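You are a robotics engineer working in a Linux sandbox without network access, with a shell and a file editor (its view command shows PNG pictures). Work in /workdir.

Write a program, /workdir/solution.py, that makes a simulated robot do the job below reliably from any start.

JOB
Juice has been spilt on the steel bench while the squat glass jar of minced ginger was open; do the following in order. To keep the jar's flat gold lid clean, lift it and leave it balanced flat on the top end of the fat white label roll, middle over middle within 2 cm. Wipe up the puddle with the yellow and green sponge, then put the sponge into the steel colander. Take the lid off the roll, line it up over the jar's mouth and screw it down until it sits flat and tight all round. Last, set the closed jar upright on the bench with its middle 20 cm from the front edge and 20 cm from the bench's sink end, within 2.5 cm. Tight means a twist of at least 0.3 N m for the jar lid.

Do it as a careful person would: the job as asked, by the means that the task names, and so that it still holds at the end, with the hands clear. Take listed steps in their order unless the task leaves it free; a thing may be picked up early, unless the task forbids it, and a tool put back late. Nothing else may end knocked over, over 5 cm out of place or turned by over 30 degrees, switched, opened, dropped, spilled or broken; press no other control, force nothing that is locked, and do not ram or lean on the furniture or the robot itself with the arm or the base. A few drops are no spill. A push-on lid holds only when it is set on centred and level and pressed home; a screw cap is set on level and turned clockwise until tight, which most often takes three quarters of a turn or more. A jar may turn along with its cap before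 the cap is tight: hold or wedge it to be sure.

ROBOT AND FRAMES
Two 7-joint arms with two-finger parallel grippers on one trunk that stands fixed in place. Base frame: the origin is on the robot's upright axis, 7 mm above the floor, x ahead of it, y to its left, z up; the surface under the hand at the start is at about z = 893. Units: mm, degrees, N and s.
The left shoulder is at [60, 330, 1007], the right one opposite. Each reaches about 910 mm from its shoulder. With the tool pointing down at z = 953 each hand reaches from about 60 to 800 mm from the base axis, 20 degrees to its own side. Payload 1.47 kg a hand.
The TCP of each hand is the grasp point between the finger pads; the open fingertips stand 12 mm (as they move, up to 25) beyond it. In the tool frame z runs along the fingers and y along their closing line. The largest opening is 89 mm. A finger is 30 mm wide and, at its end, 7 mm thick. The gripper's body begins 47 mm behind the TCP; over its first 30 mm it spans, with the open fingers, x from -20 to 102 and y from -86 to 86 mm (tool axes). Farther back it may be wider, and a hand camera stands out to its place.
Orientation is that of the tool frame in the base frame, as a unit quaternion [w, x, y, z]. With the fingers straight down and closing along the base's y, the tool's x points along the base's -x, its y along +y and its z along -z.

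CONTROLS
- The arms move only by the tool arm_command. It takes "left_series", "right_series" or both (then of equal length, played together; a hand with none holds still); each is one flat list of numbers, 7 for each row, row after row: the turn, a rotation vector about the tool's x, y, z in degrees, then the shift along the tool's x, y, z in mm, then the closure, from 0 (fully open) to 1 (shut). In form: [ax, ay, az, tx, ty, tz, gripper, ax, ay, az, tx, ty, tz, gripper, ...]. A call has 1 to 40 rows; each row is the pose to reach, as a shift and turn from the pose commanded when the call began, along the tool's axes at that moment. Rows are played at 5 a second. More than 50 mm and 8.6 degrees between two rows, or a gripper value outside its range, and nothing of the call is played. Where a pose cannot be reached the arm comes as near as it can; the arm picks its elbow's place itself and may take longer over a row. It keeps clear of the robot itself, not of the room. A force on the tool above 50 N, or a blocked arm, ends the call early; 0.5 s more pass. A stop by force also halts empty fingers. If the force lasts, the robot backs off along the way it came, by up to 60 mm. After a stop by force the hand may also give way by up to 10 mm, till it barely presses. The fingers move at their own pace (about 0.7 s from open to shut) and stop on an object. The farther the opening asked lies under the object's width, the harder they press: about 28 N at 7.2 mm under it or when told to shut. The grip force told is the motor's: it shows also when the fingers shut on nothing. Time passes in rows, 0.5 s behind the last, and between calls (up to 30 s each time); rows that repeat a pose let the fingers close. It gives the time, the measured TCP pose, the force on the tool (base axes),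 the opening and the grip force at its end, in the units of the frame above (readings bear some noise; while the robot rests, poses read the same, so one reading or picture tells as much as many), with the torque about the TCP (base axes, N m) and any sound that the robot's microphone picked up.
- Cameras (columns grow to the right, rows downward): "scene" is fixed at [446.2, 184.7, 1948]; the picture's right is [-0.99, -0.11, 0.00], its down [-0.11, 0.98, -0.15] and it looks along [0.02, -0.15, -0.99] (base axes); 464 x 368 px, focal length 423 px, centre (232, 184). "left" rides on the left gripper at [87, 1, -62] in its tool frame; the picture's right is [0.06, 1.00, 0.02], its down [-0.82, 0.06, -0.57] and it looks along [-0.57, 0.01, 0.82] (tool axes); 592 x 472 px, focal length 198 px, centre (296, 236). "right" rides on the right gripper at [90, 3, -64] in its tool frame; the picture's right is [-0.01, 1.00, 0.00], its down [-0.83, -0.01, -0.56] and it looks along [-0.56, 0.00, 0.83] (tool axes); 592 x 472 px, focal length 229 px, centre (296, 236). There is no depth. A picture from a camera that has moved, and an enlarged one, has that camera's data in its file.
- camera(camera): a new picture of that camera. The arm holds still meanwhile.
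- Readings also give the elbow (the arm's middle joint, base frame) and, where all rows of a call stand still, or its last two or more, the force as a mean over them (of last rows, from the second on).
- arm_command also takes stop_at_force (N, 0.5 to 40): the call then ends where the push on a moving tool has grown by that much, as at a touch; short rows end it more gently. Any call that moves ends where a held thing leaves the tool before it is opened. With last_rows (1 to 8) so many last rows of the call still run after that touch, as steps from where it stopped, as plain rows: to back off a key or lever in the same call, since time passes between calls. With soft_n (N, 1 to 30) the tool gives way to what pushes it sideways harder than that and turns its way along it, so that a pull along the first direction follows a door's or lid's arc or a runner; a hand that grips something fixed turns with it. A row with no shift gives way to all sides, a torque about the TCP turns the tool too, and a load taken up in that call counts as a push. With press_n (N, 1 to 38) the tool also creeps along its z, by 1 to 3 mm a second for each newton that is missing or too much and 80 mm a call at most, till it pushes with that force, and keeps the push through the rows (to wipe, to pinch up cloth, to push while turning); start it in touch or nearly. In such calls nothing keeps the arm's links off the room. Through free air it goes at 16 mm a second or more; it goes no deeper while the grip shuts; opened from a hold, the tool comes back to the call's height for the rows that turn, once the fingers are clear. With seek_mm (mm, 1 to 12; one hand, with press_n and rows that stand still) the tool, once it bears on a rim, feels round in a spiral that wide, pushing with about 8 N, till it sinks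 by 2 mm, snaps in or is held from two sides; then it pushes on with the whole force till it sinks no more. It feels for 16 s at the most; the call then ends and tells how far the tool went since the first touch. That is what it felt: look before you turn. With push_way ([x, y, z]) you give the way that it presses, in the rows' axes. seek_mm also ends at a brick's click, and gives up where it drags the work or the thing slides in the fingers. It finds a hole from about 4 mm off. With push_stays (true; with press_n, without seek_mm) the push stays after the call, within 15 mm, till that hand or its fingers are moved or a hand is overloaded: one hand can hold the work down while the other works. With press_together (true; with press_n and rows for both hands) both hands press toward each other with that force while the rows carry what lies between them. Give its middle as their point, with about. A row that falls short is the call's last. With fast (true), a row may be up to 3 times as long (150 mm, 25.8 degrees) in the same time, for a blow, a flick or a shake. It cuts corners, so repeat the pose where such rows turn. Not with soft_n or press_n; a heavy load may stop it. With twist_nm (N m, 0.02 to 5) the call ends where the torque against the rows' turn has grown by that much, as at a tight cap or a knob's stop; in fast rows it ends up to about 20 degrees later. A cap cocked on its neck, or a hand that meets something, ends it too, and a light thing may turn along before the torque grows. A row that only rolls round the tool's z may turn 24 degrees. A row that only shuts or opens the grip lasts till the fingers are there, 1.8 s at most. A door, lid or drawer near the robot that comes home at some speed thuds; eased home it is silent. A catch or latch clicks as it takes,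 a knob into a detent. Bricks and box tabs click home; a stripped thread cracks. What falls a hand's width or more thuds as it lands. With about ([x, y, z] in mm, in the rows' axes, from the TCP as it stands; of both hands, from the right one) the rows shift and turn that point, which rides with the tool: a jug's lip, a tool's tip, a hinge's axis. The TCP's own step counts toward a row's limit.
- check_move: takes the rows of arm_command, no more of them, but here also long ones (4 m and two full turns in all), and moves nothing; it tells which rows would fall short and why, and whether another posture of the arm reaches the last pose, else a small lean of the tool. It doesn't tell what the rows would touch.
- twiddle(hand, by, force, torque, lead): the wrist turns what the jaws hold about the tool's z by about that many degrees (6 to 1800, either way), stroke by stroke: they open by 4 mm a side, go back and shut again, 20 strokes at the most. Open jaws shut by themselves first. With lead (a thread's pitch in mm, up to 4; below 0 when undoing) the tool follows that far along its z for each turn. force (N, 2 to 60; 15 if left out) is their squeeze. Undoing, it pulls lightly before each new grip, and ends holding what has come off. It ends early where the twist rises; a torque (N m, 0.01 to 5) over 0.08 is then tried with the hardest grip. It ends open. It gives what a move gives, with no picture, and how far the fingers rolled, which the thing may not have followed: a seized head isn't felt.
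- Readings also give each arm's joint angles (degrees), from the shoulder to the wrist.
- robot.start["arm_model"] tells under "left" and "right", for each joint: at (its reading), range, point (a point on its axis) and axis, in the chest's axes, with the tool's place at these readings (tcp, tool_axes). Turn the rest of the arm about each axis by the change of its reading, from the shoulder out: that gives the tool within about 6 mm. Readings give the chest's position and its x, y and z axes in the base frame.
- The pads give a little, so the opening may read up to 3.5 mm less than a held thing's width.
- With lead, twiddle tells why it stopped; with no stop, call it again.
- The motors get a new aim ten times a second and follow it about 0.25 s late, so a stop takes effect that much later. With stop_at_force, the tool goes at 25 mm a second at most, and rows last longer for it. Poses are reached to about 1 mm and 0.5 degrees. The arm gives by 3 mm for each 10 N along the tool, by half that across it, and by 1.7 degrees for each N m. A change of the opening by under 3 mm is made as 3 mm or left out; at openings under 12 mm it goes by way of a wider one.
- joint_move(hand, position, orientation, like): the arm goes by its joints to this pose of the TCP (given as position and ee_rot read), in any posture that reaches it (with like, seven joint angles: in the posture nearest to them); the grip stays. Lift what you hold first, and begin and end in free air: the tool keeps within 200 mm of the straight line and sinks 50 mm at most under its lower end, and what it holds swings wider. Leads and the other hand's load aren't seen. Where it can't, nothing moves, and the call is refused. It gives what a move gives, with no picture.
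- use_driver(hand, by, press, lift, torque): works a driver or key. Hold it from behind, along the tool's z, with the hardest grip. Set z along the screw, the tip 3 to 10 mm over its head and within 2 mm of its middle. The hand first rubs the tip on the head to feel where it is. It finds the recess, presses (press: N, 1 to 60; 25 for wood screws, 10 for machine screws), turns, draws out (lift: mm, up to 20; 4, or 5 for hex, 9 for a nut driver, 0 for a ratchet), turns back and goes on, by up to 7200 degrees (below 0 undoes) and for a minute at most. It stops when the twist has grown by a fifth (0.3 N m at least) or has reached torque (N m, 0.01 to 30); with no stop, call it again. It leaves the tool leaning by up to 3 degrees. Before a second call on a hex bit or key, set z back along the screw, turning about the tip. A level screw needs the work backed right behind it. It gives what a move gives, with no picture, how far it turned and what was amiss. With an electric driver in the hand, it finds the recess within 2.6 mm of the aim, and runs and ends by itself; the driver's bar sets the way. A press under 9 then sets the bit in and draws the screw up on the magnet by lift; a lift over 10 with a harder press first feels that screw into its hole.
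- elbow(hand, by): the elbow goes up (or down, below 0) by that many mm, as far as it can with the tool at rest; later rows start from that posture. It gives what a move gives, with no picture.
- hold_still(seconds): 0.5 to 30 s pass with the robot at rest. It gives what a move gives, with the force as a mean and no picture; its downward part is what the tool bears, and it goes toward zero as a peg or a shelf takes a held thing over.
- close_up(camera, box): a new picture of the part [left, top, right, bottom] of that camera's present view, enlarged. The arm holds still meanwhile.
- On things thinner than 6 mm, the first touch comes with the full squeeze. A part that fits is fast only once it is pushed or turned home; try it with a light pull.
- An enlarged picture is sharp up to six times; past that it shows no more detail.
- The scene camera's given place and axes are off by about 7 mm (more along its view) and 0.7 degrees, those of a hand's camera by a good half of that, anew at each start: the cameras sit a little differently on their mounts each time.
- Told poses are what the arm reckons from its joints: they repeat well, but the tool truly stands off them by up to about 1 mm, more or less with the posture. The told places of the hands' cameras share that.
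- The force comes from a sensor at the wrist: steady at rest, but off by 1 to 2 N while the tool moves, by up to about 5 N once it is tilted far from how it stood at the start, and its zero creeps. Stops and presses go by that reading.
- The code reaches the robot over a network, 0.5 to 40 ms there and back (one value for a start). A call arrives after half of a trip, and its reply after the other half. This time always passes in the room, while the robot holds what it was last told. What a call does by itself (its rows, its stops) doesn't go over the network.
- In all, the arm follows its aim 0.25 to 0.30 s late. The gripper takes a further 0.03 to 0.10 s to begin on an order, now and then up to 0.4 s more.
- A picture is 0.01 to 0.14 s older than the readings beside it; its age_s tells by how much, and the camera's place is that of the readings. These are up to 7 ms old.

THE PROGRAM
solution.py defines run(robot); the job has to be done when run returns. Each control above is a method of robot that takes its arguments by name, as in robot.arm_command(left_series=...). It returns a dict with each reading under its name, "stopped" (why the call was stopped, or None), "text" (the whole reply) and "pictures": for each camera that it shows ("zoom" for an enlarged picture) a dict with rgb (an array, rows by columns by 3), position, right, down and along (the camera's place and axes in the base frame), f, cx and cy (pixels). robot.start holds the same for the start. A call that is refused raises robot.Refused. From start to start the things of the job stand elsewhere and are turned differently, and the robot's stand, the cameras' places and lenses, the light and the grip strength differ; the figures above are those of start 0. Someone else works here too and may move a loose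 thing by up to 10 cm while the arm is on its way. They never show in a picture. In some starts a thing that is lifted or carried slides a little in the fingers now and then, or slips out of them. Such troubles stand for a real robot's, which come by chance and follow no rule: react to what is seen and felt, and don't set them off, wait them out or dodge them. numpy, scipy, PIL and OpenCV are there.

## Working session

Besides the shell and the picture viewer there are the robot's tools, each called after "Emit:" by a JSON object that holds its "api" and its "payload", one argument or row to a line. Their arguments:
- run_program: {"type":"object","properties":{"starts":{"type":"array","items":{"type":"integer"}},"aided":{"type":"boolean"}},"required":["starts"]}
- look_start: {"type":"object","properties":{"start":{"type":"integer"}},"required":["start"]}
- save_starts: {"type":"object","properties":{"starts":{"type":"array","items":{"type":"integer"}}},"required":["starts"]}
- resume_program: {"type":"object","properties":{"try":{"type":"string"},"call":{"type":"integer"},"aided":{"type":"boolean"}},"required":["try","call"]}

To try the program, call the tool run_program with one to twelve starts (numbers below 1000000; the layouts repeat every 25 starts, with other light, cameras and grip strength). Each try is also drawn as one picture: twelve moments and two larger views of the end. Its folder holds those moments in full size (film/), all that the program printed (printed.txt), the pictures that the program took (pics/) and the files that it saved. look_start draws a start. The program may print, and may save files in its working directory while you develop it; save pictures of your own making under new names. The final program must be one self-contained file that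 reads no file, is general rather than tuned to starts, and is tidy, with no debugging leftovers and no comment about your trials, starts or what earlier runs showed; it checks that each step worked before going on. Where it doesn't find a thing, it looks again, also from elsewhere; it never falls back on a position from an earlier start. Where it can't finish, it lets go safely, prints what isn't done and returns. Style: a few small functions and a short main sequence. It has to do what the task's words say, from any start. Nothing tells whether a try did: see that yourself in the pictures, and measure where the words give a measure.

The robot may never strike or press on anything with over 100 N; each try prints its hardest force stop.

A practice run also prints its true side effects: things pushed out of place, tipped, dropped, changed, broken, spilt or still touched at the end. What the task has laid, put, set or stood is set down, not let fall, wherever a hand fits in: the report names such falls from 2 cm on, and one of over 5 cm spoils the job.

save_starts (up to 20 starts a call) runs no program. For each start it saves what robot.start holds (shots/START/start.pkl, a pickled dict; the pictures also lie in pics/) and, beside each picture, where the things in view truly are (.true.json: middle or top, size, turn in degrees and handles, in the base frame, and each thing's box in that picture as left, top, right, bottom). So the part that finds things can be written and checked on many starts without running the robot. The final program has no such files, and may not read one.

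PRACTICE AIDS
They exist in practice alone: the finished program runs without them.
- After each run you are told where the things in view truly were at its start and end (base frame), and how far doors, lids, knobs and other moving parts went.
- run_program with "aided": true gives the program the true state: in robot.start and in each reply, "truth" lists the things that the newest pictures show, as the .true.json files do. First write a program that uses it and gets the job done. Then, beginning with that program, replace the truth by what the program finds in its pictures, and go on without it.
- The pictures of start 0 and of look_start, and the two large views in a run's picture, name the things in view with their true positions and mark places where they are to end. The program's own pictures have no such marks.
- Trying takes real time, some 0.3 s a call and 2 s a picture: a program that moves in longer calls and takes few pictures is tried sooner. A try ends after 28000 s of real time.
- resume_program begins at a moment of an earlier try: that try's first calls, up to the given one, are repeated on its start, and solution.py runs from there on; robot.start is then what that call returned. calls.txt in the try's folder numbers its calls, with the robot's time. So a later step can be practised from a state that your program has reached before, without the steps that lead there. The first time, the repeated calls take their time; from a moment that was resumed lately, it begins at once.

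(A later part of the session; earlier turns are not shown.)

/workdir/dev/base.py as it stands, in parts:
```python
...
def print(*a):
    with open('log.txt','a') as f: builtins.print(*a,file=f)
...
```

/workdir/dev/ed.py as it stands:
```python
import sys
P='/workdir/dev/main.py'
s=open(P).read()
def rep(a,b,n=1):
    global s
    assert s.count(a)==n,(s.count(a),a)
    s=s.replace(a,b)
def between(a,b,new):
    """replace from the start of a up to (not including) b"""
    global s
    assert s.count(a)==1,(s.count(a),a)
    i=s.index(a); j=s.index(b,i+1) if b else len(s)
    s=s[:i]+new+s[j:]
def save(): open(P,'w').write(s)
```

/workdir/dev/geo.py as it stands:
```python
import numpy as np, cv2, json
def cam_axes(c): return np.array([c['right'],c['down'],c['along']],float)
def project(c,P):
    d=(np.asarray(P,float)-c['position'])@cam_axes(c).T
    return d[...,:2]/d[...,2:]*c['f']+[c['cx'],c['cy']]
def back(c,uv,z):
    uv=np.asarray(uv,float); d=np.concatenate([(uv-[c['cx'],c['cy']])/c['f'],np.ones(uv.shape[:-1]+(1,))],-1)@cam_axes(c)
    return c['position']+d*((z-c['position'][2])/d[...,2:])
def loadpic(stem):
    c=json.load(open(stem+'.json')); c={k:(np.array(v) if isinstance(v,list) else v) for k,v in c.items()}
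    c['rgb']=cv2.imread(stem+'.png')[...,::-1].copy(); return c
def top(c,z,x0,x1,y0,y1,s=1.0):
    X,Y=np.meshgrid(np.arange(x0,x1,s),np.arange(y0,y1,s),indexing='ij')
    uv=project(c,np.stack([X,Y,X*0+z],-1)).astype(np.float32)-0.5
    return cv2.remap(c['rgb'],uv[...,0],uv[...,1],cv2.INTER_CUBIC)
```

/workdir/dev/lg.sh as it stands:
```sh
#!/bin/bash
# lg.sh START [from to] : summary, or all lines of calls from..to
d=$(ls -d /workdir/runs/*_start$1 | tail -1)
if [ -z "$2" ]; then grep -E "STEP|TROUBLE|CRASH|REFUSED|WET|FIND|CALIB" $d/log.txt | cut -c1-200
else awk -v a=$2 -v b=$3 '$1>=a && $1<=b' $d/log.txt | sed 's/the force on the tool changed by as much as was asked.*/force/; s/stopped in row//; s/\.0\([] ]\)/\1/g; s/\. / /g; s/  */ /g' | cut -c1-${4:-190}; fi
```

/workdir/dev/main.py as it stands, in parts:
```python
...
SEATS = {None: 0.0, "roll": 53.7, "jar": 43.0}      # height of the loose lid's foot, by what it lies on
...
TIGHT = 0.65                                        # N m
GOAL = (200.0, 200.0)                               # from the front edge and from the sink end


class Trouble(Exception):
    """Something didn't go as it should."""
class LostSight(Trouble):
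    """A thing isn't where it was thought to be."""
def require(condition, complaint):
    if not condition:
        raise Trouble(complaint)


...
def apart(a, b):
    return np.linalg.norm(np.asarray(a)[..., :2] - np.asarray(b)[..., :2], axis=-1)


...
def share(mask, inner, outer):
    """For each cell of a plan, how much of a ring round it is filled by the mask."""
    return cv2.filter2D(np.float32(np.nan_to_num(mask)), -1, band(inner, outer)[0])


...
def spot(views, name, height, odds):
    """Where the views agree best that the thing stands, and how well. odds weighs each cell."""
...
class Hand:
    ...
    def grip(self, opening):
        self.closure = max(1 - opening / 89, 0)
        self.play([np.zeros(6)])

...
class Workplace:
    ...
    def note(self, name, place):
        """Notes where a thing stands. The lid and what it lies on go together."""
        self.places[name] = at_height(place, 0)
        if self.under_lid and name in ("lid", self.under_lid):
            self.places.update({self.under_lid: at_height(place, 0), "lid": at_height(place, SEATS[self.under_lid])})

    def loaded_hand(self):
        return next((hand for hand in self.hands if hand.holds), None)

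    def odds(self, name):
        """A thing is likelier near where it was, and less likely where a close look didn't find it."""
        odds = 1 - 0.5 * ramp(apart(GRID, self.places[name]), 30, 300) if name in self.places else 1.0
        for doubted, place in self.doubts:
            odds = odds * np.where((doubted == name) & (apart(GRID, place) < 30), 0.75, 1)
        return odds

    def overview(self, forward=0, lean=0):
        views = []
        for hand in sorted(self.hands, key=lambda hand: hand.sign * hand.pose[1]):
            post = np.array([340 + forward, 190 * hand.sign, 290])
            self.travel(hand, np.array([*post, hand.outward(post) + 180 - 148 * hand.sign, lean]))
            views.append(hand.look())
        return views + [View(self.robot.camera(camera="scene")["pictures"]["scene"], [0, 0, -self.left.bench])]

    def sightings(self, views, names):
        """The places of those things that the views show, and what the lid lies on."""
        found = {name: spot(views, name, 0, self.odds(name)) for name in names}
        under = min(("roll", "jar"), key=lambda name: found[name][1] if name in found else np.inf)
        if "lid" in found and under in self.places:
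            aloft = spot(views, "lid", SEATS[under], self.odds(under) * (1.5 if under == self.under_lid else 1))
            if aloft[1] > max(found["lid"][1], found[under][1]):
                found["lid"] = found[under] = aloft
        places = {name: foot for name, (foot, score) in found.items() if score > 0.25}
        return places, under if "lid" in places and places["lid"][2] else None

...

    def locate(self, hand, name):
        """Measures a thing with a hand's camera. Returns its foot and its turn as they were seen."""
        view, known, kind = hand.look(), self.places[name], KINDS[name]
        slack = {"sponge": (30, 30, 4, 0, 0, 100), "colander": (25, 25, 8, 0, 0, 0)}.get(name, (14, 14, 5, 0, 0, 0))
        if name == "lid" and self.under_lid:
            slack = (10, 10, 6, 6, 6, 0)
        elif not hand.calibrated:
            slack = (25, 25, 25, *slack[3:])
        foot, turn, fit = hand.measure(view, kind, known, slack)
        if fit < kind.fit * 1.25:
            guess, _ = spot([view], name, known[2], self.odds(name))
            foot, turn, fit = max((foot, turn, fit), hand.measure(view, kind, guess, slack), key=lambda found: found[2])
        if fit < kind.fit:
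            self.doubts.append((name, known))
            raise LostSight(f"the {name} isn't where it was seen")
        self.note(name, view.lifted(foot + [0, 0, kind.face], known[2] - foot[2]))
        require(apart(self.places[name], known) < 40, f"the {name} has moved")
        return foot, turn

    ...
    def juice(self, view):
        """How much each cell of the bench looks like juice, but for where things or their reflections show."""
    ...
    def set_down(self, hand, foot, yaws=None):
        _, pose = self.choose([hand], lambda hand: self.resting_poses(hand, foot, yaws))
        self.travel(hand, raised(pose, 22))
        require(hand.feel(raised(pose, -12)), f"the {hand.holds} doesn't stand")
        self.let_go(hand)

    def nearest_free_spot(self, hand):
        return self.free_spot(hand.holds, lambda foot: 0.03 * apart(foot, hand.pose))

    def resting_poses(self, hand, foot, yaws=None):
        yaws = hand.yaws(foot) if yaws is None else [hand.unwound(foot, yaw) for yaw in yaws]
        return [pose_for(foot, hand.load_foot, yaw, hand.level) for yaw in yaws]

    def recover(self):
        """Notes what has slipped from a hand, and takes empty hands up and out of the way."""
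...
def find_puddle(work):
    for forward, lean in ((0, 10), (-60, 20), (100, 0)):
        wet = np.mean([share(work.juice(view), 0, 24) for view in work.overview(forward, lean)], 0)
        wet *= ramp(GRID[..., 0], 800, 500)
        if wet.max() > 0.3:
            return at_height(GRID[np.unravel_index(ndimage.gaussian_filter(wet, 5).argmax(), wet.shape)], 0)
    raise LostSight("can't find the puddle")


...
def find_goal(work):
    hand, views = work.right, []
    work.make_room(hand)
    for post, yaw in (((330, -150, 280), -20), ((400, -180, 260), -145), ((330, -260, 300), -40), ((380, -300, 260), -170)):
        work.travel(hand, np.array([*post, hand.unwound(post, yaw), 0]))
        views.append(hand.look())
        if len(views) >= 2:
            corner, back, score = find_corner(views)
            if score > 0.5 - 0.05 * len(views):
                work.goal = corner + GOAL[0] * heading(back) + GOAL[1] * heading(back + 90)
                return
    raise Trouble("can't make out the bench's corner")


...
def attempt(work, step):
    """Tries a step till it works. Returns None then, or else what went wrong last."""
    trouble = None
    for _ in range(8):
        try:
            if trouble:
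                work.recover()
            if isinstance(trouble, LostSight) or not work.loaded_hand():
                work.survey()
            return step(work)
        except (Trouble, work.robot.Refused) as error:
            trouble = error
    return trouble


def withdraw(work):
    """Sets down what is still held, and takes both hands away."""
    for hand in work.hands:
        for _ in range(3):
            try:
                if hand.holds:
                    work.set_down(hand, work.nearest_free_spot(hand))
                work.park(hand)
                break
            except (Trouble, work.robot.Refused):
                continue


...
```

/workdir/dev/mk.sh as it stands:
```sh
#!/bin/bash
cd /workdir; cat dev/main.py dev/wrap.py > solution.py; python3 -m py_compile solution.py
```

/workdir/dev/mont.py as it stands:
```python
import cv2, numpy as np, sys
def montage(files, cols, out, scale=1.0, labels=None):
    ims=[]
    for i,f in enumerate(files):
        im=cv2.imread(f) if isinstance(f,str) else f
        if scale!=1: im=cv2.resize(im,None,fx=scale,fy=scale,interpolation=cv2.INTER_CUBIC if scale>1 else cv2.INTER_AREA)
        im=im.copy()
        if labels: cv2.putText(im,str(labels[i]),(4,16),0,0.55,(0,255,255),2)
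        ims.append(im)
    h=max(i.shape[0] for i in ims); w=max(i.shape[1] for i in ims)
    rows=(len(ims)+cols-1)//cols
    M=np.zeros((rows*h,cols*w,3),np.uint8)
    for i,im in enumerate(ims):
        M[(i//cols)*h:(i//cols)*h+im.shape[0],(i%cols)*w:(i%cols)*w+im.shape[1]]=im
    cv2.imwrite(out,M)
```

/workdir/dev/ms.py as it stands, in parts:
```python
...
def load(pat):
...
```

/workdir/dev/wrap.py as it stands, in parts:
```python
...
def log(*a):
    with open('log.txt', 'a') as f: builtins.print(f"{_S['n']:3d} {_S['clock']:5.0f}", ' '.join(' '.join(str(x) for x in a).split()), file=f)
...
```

```bash
cd /workdir; grep -E "SEE . jar|spot . jar" runs/031_start114/log.txt | cut -c1-150 | head -24; echo; grep -E "SEE . roll|spot . roll" runs/031_start117/log.txt | cut -c1-150; cat dev/ms.py
```

```text
  6     5 spot 3 jar [608. 426. 0.] 0.33 err [374. 425. 0.] tilt 0 yaw -46.0
 64    79 spot 3 jar [604. 422. 0.] 0.40 err [370. 421. 0.] tilt 0 yaw -46.0
 98   119 spot 3 jar [604. 422. 0.] 0.38 err [370. 421. 0.] tilt 0 yaw -46.0
139   206 spot 3 jar [602. 424. 0.] 0.38 err [368. 423. 0.] tilt 0 yaw -46.0
150   226 spot 3 jar [602. 424. 0.] 0.37 err [368. 423. 0.] tilt 0 yaw -46.0
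154   234 SEE l jar [618. 430. 3.6] [0. 0. 0.] 0.26 err [384. 429. 3.6] tilt 0 yaw -46.0
154   234 spot 1 jar [622. 432. 0.] 0.46 err [388. 431. 0.] tilt 0 yaw -46.0
155   234 SEE l jar [622.4 433.1 4.4] [0. 0. 0.] 0.27 err [388.4 432.1 4.4] tilt 0 yaw -46.0
166   247 spot 3 jar [632. 408. 0.] 0.30 err [398. 407. 0.] tilt 0 yaw -46.0
170   259 SEE l jar [618.9 396.4 1.6] [0. 0. 0.] 0.23 err [384.9 395.4 1.6] tilt 0 yaw -46.0
170   259 spot 1 jar [798. 474. 0.] 0.33 err [564. 473. 0.] tilt 0 yaw -46.0
171   259 SEE l jar [791.2 463.4 -5. ] [0. 0. 0.] 0.46 err [557.2 462.4 -5. ] tilt 0 yaw -46.0
182   276 spot 3 jar [604. 422. 0.] 0.29 err [370. 421. 0.] tilt 0 yaw -46.0
186   284 SEE l jar [616. 424.1 -4.2] [0. 0. 0.] 0.26 err [382. 423.1 -4.2] tilt 0 yaw -46.0
186   284 spot 1 jar [634. 442. 0.] 0.47 err [400. 441. 0.] tilt 0 yaw -46.0
187   284 SEE l jar [641.4 456.4 1.3] [0. 0. 0.] 0.31 err [407.4 455.4 1.3] tilt 0 yaw -46.0
198   296 spot 3 jar [584. 446. 0.] 0.25 err [350. 445. 0.] tilt 0 yaw -46.0
202   304 SEE l jar [597.7 451.6 4.8] [0. 0. 0.] 0.34 err [363.7 450.6 4.8] tilt 0 yaw -46.0
202   304 spot 1 jar [634. 442. 0.] 0.44 err [400. 441. 0.] tilt 0 yaw -46.0
203   304 SEE l jar [621.8 433.4 4.8] [0. 0. 0.] 0.26 err [387.8 432.4 4.8] tilt 0 yaw -46.0
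214   316 spot 3 jar [604. 422. 0.] 0.22 err [370. 421. 0.] tilt 0 yaw -46.0
219   321 spot 3 jar [638. 454. 0.] 0.33 err [404. 453. 0.] tilt 0 yaw -46.0
223   329 SEE l jar [649.5 463.6 -12.1] [0. 0. 0.] 0.39 err [415.5 462.6 -12.1] tilt 0 yaw -46.0
223   329 spot 1 jar [656. 470. 0.] 0.38 err [422. 469. 0.] tilt 0 yaw -46.0

  5     4 spot 3 roll [200. 440. 0.] 0.40 err [-520. 425. 1.] tilt 0 yaw 74.0
 63    78 spot 3 roll [196. 444. 0.] 0.40 err [-524. 429. 1.] tilt 0 yaw 74.0
 78   101 SEE l roll [209.9 426.8 -4.9] [0. 0. 0.] 0.13 err [-510.1 411.8 -3.9] tilt 0 yaw 74.0
 78   101 spot 1 roll [142. 342. 0.] 0.28 err [-578. 327. 1.] tilt 0 yaw 74.0
 79   101 SEE l roll [134.6 343.7 -1. ] [0. 0. 0.] 0.23 err [-585.4 328.7 0. ] tilt 0 yaw 74.0
 89   114 spot 3 roll [194. 442. 0.] 0.30 err [-526. 427. 1.] tilt 0 yaw 74.0
 93   121 SEE l roll [208.3 426.9 -4.9] [0. 0. 0.] 0.13 err [-511.7 411.9 -3.9] tilt 0 yaw 74.0
 93   121 spot 1 roll [138. 348. 0.] 0.27 err [-582. 333. 1.] tilt 0 yaw 74.0
 94   121 SEE l roll [132.7 344.6 -4.1] [0. 0. 0.] 0.23 err [-587.3 329.6 -3.1] tilt 0 yaw 74.0
103   133 spot 3 roll [148. 446. 0.] 0.27 err [-572. 431. 1.] tilt 0 yaw 74.0
108   142 SEE l roll [152.6 434.1 -4.9] [0. 0. 0.] 0.11 err [-567.4 419.1 -3.9] tilt 0 yaw 74.0
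108   142 spot 1 roll [124. 356. 0.] 0.25 err [-596. 341. 1.] tilt 0 yaw 74.0
109   142 SEE l roll [117.9 348.7 -0. ] [0. 0. 0.] 0.24 err [-602.1 333.7 1. ] tilt 0 yaw 74.0
119   154 spot 3 roll [182. 416. 0.] 0.25 err [-538. 401. 1.] tilt 0 yaw 74.0
124   159 spot 3 roll [722. 18. 0.] 0.34 err [2. 3. 1.] tilt 0 yaw 74.0
import sys,pickle,glob; sys.path.insert(0,'/workdir/dev')
import main
from main import *
from geo import loadpic
from mont import montage
np.set_printoptions(precision=1,suppress=True,linewidth=200)
N={'hollow':'jar lid','lid':'jar lid','jar':'ginger jar','roll':'full label roll','sponge':'sponge','colander':'colander'}
def load(pat):
    out=[]
    for d in sorted(glob.glob('/workdir/runs/'+pat)):
        try: M=pickle.load(open(d+'/meas.pkl','rb'))
        except Exception: continue
        Z=sorted(glob.glob(d+'/pics/*_zoom.png'))
        if not M or len(Z)!=len(M): print('mismatch',d,len(Z),M and len(M))
        for m,z in zip(M or [],Z):
            m['file']=z; m['run']=d.split('/')[-1]
            t=m['truth'].get(N[m['name']]); b=m['truth'].get('packing bench')
            if t and b: m['true']=np.array([*t['centre'][:2],(t['foot_top_z'][0] if 'foot_top_z' in t else t['top_z']-31.5)-b['top'][2]])
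            out.append(m)
    return out
def view(m): return View(loadpic(m['file'][:-4]),m['shift'],m['turn'])
def draw(m,got=None,name=None):
    v=view(m); im=cv2.imread(m['file']); f,t,fit=got or m['got']
    pts,_=main.outline(name or KINDS.get(m['name'],HOLLOW),bearing(v.eye-f)); uv=v.pixel(Rotation.from_rotvec(t,degrees=True).apply(pts)+f)
    for u in uv: cv2.circle(im,(int(u[0]*16),int(u[1]*16)),20,(0,0,255),-1,shift=4)
    return im
```

```bash
cd /workdir; ls runs/031_start114/pics | head -16 | tr '\n' ' '; python3 - <<'EOF'
import sys,glob; sys.path.insert(0,'dev')
from mont import montage
f=[]
for d in ('runs/031_start114','runs/031_start117'):
    p=[x for x in sorted(glob.glob(d+'/pics/*.png')) if '/000_' not in x][:3]; print(p); f+=p
montage(f,3,'view/sv.png')
EOF
```

```text
000_left.json 000_left.png 000_right.json 000_right.png 000_scene.json 000_scene.png 003_left.json 003_left.png 006_right.json 006_right.png 007_scene.json 007_scene.png 009_left.json 009_left.png 011_right.json 011_right.png ['runs/031_start114/pics/003_left.png', 'runs/031_start114/pics/006_right.png', 'runs/031_start114/pics/007_scene.png']
['runs/031_start117/pics/002_right.png', 'runs/031_start117/pics/004_left.png', 'runs/031_start117/pics/005_scene.png']
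```

View /workdir/view/sv.png

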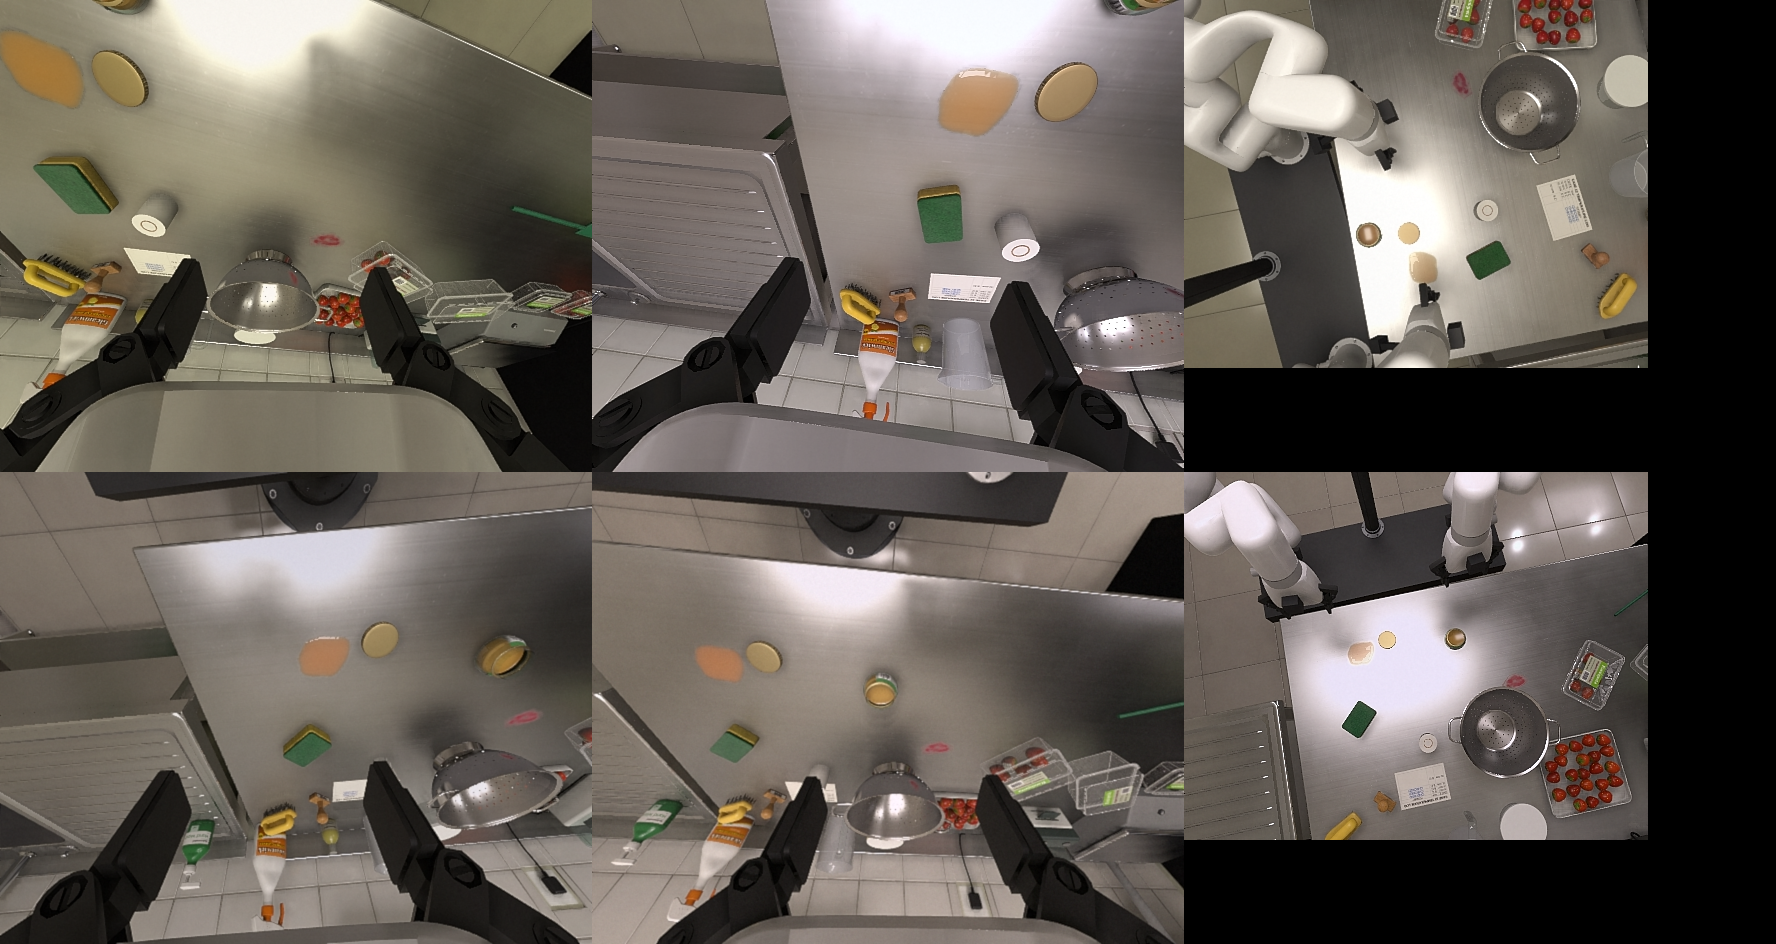

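```bash
cd /workdir; python3 - <<'EOF'
import re,glob,numpy as np,collections
T=collections.defaultdict(list);F=collections.defaultdict(list)
for f in sorted(glob.glob('runs/02[4-7]_*/log.txt')+glob.glob('runs/031_*/log.txt')):
    for l in open(f):
        m=re.search(r'spot 3 (\w+) \[(.*?)\] ([\d.]+) err \[(.*?)\]',l)
        if m:
            e=np.array(m[4].split(),float); p=np.array(m[2].split(),float); k=m[1]+('^' if p[2] else '')
            (T if np.linalg.norm(e[:2])<25 and abs(e[2])<10 else F)[k].append(float(m[3]))
for k in T: print(k,len(T[k]),np.percentile(T[k],[0,2,5,10,25,50,100]).round(2),'false',len(F[k]),np.percentile(F[k],[50,90,98,100]).round(2) if F[k] else '')
EOF
for d in runs/031_*; do echo $d $(grep -c ELBOW $d/log.txt); done; grep ELBOW runs/031_start111/log.txt | cut -c1-170; python3 - <<'EOF'
import pickle,glob,numpy as np
np.set_printoptions(precision=0,suppress=True,linewidth=200)
for d in sorted(glob.glob('/workdir/runs/031_*')):
    A=pickle.load(open(d+'/arm.pkl','rb'))
    for s in (0,1):
        q=np.array([a[3][s][0] for a in A]); e=np.array([a[3][s][1] for a in A]); i=e[:,2].argmin()
        print(d[-3:],'lr'[s],'min elbow',e[i],A[i][0],A[i][2][-25:],q.min(0),q.max(0))
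EOF
```

```text
lid 78 [0.68 0.82 0.87 0.9  0.95 0.96 0.99] false 161 [0.33 0.38 0.42 0.48]
jar 227 [0.37 0.46 0.55 0.62 0.72 0.81 1.23] false 16 [0.29 0.38 0.39 0.4 ]
roll 78 [0.34 0.38 0.42 0.51 0.69 0.77 0.87] false 165 [0.18 0.21 0.26 0.4 ]
sponge 118 [0.81 0.84 0.86 0.89 0.95 0.97 1.24] false 0 
colander 242 [0.41 0.51 0.55 0.56 0.59 0.63 0.95] false 1 [0.6 0.6 0.6 0.6]
lid^ 161 [0.32 0.37 0.47 0.72 0.91 1.02 1.45] false 42 [0.24 0.36 0.44 0.55]
runs/031_start109 5
runs/031_start111 6
runs/031_start113 5
runs/031_start114 5
runs/031_start115 6
runs/031_start116 5
runs/031_start117 6
runs/031_start118 5
  4     4 ELBOW left [43.9, 479.8, 1263.0] -> [-20.1, 423.0, 1278.0] [45.9, -34.4, -8.5, 112.9, -11.8, 94.0, -137.6]
 13    13 ELBOW right [-97.0, -375.9, 1255.2] -> [-94.2, -339.1, 1261.9] [-0.7, -41.1, -11.7, 111.3, -8.4, 109.1, -116.8]
 37    44 ELBOW left [-97.1, 403.1, 1249.0] -> [-85.9, 302.0, 1265.1] [-13.0, -40.1, -6.1, 112.2, -4.1, 107.9, -123.3]
158   234 ELBOW left [-96.8, 359.1, 1258.0] -> [-90.9, 320.0, 1262.8] [-6.9, -40.5, -9.0, 112.0, -6.0, 108.4, -120.1]
227   340 ELBOW right [-94.0, -253.8, 1249.9] -> [-39.9, -368.1, 1284.9] [25.9, -31.0, 10.2, 133.1, 5.5, 77.6, 98.6]
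300   427 ELBOW right [-65.1, -500.1, 1216.9] -> [-91.0, -332.0, 1263.1] [-2.9, -40.4, -11.0, 111.5, -7.4, 108.5, -118.3]
109 l min elbow [ 152.  169. 1240.] 100 ponge/inspect/travel/play [  -4.  -45.  -34.   72.  -32.   39. -161.] [ 80.  29.  27. 157.  82. 115.  72.]
109 r min elbow [ -67. -479. 1231.] 275 withdraw/park/travel/play [ -18.  -50.  -26.   71.  -23.   57. -158.] [ 59.  21.  38. 135.  11. 119. 147.]
111 l min elbow [ -97.  403. 1249.] 36 ake_room/park/travel/play [ -13.  -45.  -29.   81.  -29.   35. -152.] [ 78.  27.  38. 148. 110. 112.   9.]
111 r min elbow [ 285. -236. 1178.] 103 ponge/inspect/travel/play [ -26.  -54.  -28.   44.  -25.   56. -158.] [ 47.  45.  51. 149.  38. 119. 122.]
113 l min elbow [ -97.  412. 1247.] 11 ake_room/park/travel/play [  -7.  -46.  -21.   86.  -37.   42. -160.] [ 51.  24.  36. 153.  82. 112.  11.]
113 r min elbow [ -72. -491. 1220.] 293 withdraw/park/travel/play [ -14.  -53.  -27.   79.  -24.   56. -156.] [ 44.  26.  24. 128.   7. 118. 150.]
114 l min elbow [ 201.  175. 1218.] 119 wipe_puddle/rub/go/play [  -8.  -44.  -25.   55.  -37.   46. -158.] [ 78.  35.  25. 152.  89. 113.  71.]
114 r min elbow [ -64. -490. 1225.] 404 withdraw/park/travel/play [  -4.  -52.  -27.   70.  -24.   56. -157.] [ 55.  19.  31. 138.   7. 127. 146.]
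115 l min elbow [ 219.  180. 1209.] 120 wipe_puddle/rub/go/play [  -3.  -43.  -21.   64.  -37.   43. -150.] [ 58.  38.  34. 152.  89. 113.  14.]
115 r min elbow [ -71. -480. 1229.] 264 withdraw/park/travel/play [ -19.  -51.  -31.   58.  -26.   48. -156.] [ 75.  31.  32. 134.  12. 119. 149.]
116 l min elbow [ 222.  209. 1226.] 118 wipe_puddle/rub/go/play [ -11.  -48.  -24.   67.  -38.   41. -150.] [ 65.  33.  40. 152.  86. 114.  16.]
116 r min elbow [ 291. -268. 1184.] 84 on_roll/fit_lid/feel/play [ -37.  -54.  -27.   60.  -54.   36. -158.] [ 46.  44.  47. 144.  18. 119. 149.]
117 l min elbow [-160.  214. 1171.] 105 t_lid/inspect/travel/play [ -42.  -67.  -23.   94.  -18.   56. -162.] [ 57.   7.  27. 143.  11. 113.  16.]
117 r min elbow [ -99. -374. 1255.] 35 ake_room/park/travel/play [  -3.  -43.  -16.   95.  -12.   57. -147.] [ 38.  -3.  13. 126.   2. 110.  14.]
118 l min elbow [ 166.  167. 1232.] 100 ponge/inspect/travel/play [  -2.  -47.  -25.   71.  -33.   37. -154.] [ 66.  32.  26. 157.  82. 112.  13.]
118 r min elbow [ 271. -232. 1193.] 91 t_lid/inspect/travel/play [ -26.  -49.  -30.   44.  -22.   52. -158.] [ 76.  42.  49. 134.  14. 114. 149.]
```

```bash
cd /workdir/dev; cat > e14.py <<'EOF'
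from ed import *
between('    def sightings(self', '    def locate(self', '''    def sightings(self, rounds, names):
        """Each thing's place and score in the round of views that shows it best, and what the lid lies on."""
        def best(name, height, odds):
            return max((spot(views, name, height, odds) for views in rounds), key=lambda sighting: sighting[1])

        found = {name: best(name, 0, self.odds(name)) for name in names}
        under = min(("roll", "jar"), key=lambda name: found[name][1] if name in found else np.inf)
        if "lid" in found and under in self.places:
            aloft = best("lid", SEATS[under], self.odds(under) * (1.5 if under == self.under_lid else 1))
            if aloft[1] > max(found["lid"][1], found[under][1]):
                return {**found, "lid": aloft, under: aloft}, under
        return found, None

    def survey(self):
        """Finds all that stands on the bench, and looks from further places while any of it is in doubt."""
        names, rounds = [name for name in self.on_bench if name not in (self.left.holds, self.right.holds)], []
        for vantage in VANTAGES:
            rounds.append(self.overview(*vantage))
            found, under = self.sightings(rounds, names)
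            if all(score > 0.5 for _, score in found.values()):
                break
        seen = {name: foot for name, (foot, score) in found.items() if score > 0.25}
        if "lid" in seen:
            self.under_lid = under
        for name in names:
            require(name in seen or name in self.places, f"the {name} can't be found")
            known = self.places.get(name, seen.get(name))
            self.note(name, seen[name] if name in seen and apart(known, seen[name]) > 20 else known)

''')
rep('''    def overview(self, forward=0, lean=0):''','''    def overview(self, forward, lean):''')
rep('''    for forward, lean in ((0, 10), (-60, 20), (100, 0)):
        wet = np.mean([share(work.juice(view), 0, 24) for view in work.overview(forward, lean)], 0)''','''    for vantage in VANTAGES:
        wet = np.mean([share(work.juice(view), 0, 24) for view in work.overview(*vantage)], 0)''')
rep('''GOAL = (200.0, 200.0)                               # from the front edge and from the sink end
''','''GOAL = (200.0, 200.0)                               # from the front edge and from the sink end
VANTAGES = [(0, 10), (140, 15), (-40, -10)]         # how far forward the hands go and lean, to look round
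''')
rep('''    for _ in range(8):
        try:
            if trouble:
                work.recover()
''','''    for failures in range(10):
        try:
            if trouble:
                work.recover()
            if trouble and failures % 3 == 0 and work.loaded_hand():
                work.unload(work.loaded_hand())
''')
rep('''    """Tries a step till it works. Returns None then, or else what went wrong last."""''',
    '''    """Tries a step till it works, now and then with a fresh grip. Returns None, or else what went wrong last."""''')
rep('''                    work.set_down(hand, work.nearest_free_spot(hand))
''','''                    work.unload(hand)
''')
rep('''    def resting_poses(self''','''    def unload(self, hand):
        self.set_down(hand, self.nearest_free_spot(hand))

    def resting_poses(self''')
rep("""raise LostSight("can't find the puddle")""","""raise LostSight("the puddle can't be found")""")
rep("""raise Trouble("can't make out the bench's corner")""","""raise Trouble("the bench's corner can't be made out")""")
save()
EOF
python3 e14.py; ./mk.sh; sed -n '/def sightings/,/def locate/p' main.py | tail -8; cd ..; dev/lg.sh 102 209 216 200; dev/lg.sh 112 170 176 200
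```

```text
        if "lid" in seen:
            self.under_lid = under
        for name in names:
            require(name in seen or name in self.places, f"the {name} can't be found")
            known = self.places.get(name, seen.get(name))
            self.note(name, seen[name] if name in seen and apart(known, seen[name]) > 20 else known)

    def locate(self, hand, name):
209 312 r r/lift_jar/grip_lid_on_jar/ease/go [ 337.7 -152.8 66.9 114.9 -0.1] F [ 0.4 0.3 -0.1] Tz 0.00 w 73.9
210 313 r r/lift_jar/grip_lid_on_jar/ease/go [ 338.1 -152.7 65.9 114.9 -0.2] F [ 0 0.1 -0.1] Tz -0.01 w 73.9
211 315 r _jar/lift_jar/grip_lid_on_jar/grip [ 338.3 -152.7 65.9 114.9 -0.3] F [0.2 0.2 0 ] Tz 0.00 w 56.3
212 316 r close_jar/lift_jar/go [ 338.3 -152.7 84 114.9 -0.3] F [ 0.2 0.3 -2.4] Tz 0.00 w 56.3
213 318 r close_jar/tighten/travel [ 450.6 -150.3 103.7 115.4 0.4] F [0.5 0.5 0.2] Tz -0.01 w 0 8 (right hand): the held thing left the tool; the comma
213 318 TROUBLE the hand was stopped on its way close_jar/tighten/travel/require
214 320 l recover [269 429.3 301.1 75.5 0.2] F [ 0.2 0.3 -0.1] Tz -0.01 w 80.3
215 321 l recover/grip [269 429.3 301.1 75.5 0.2] F [0.4 0.3 0 ] Tz -0.01 w 88.4
216 321 l recover [269 429.3 301.1 75.5 0.2] F [0.2 0.3 0 ] Tz -0.01 w 88.4
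170 262 l bring_jar_near/take/ease/go [473.9 359.4 25.8 48.7 -0.1] F [ 0.2 -0.2 0.2] Tz 0.01 w 88.9
171 264 l bring_jar_near/take/grip [474.1 359.1 25.3 48.6 0.1] F [-0.3 -0.2 0.2] Tz -0.01 w 64.9
172 265 l bring_jar_near/take/go [473.9 359.2 43.8 48.7 -0.1] F [ 0.1 0 -2.1] Tz 0.00 w 64.9
173 267 l bring_jar_near/set_down/travel [407.1 267.1 44.6 34.3 -0.1] F [ 0.4 -0.5 -0.4] Tz 0.01 w 0 7 (left hand): the held thing left the tool; the comman
173 267 TROUBLE the hand was stopped on its way g_jar_near/set_down/travel/require
174 269 l recover [406.9 266.7 44.8 34.3 0 ] F [-0.1 0 0.3] Tz 0.00 w 0.0
175 270 l recover/grip [407 266.7 44.8 34.3 0 ] F [ 0 -0.1 0.1] Tz 0.01 w 88.9
176 272 l recover [406.9 266.9 149.9 34.3 0 ] F [ 0 0 -0.2] Tz 0.00 w 88.9
```

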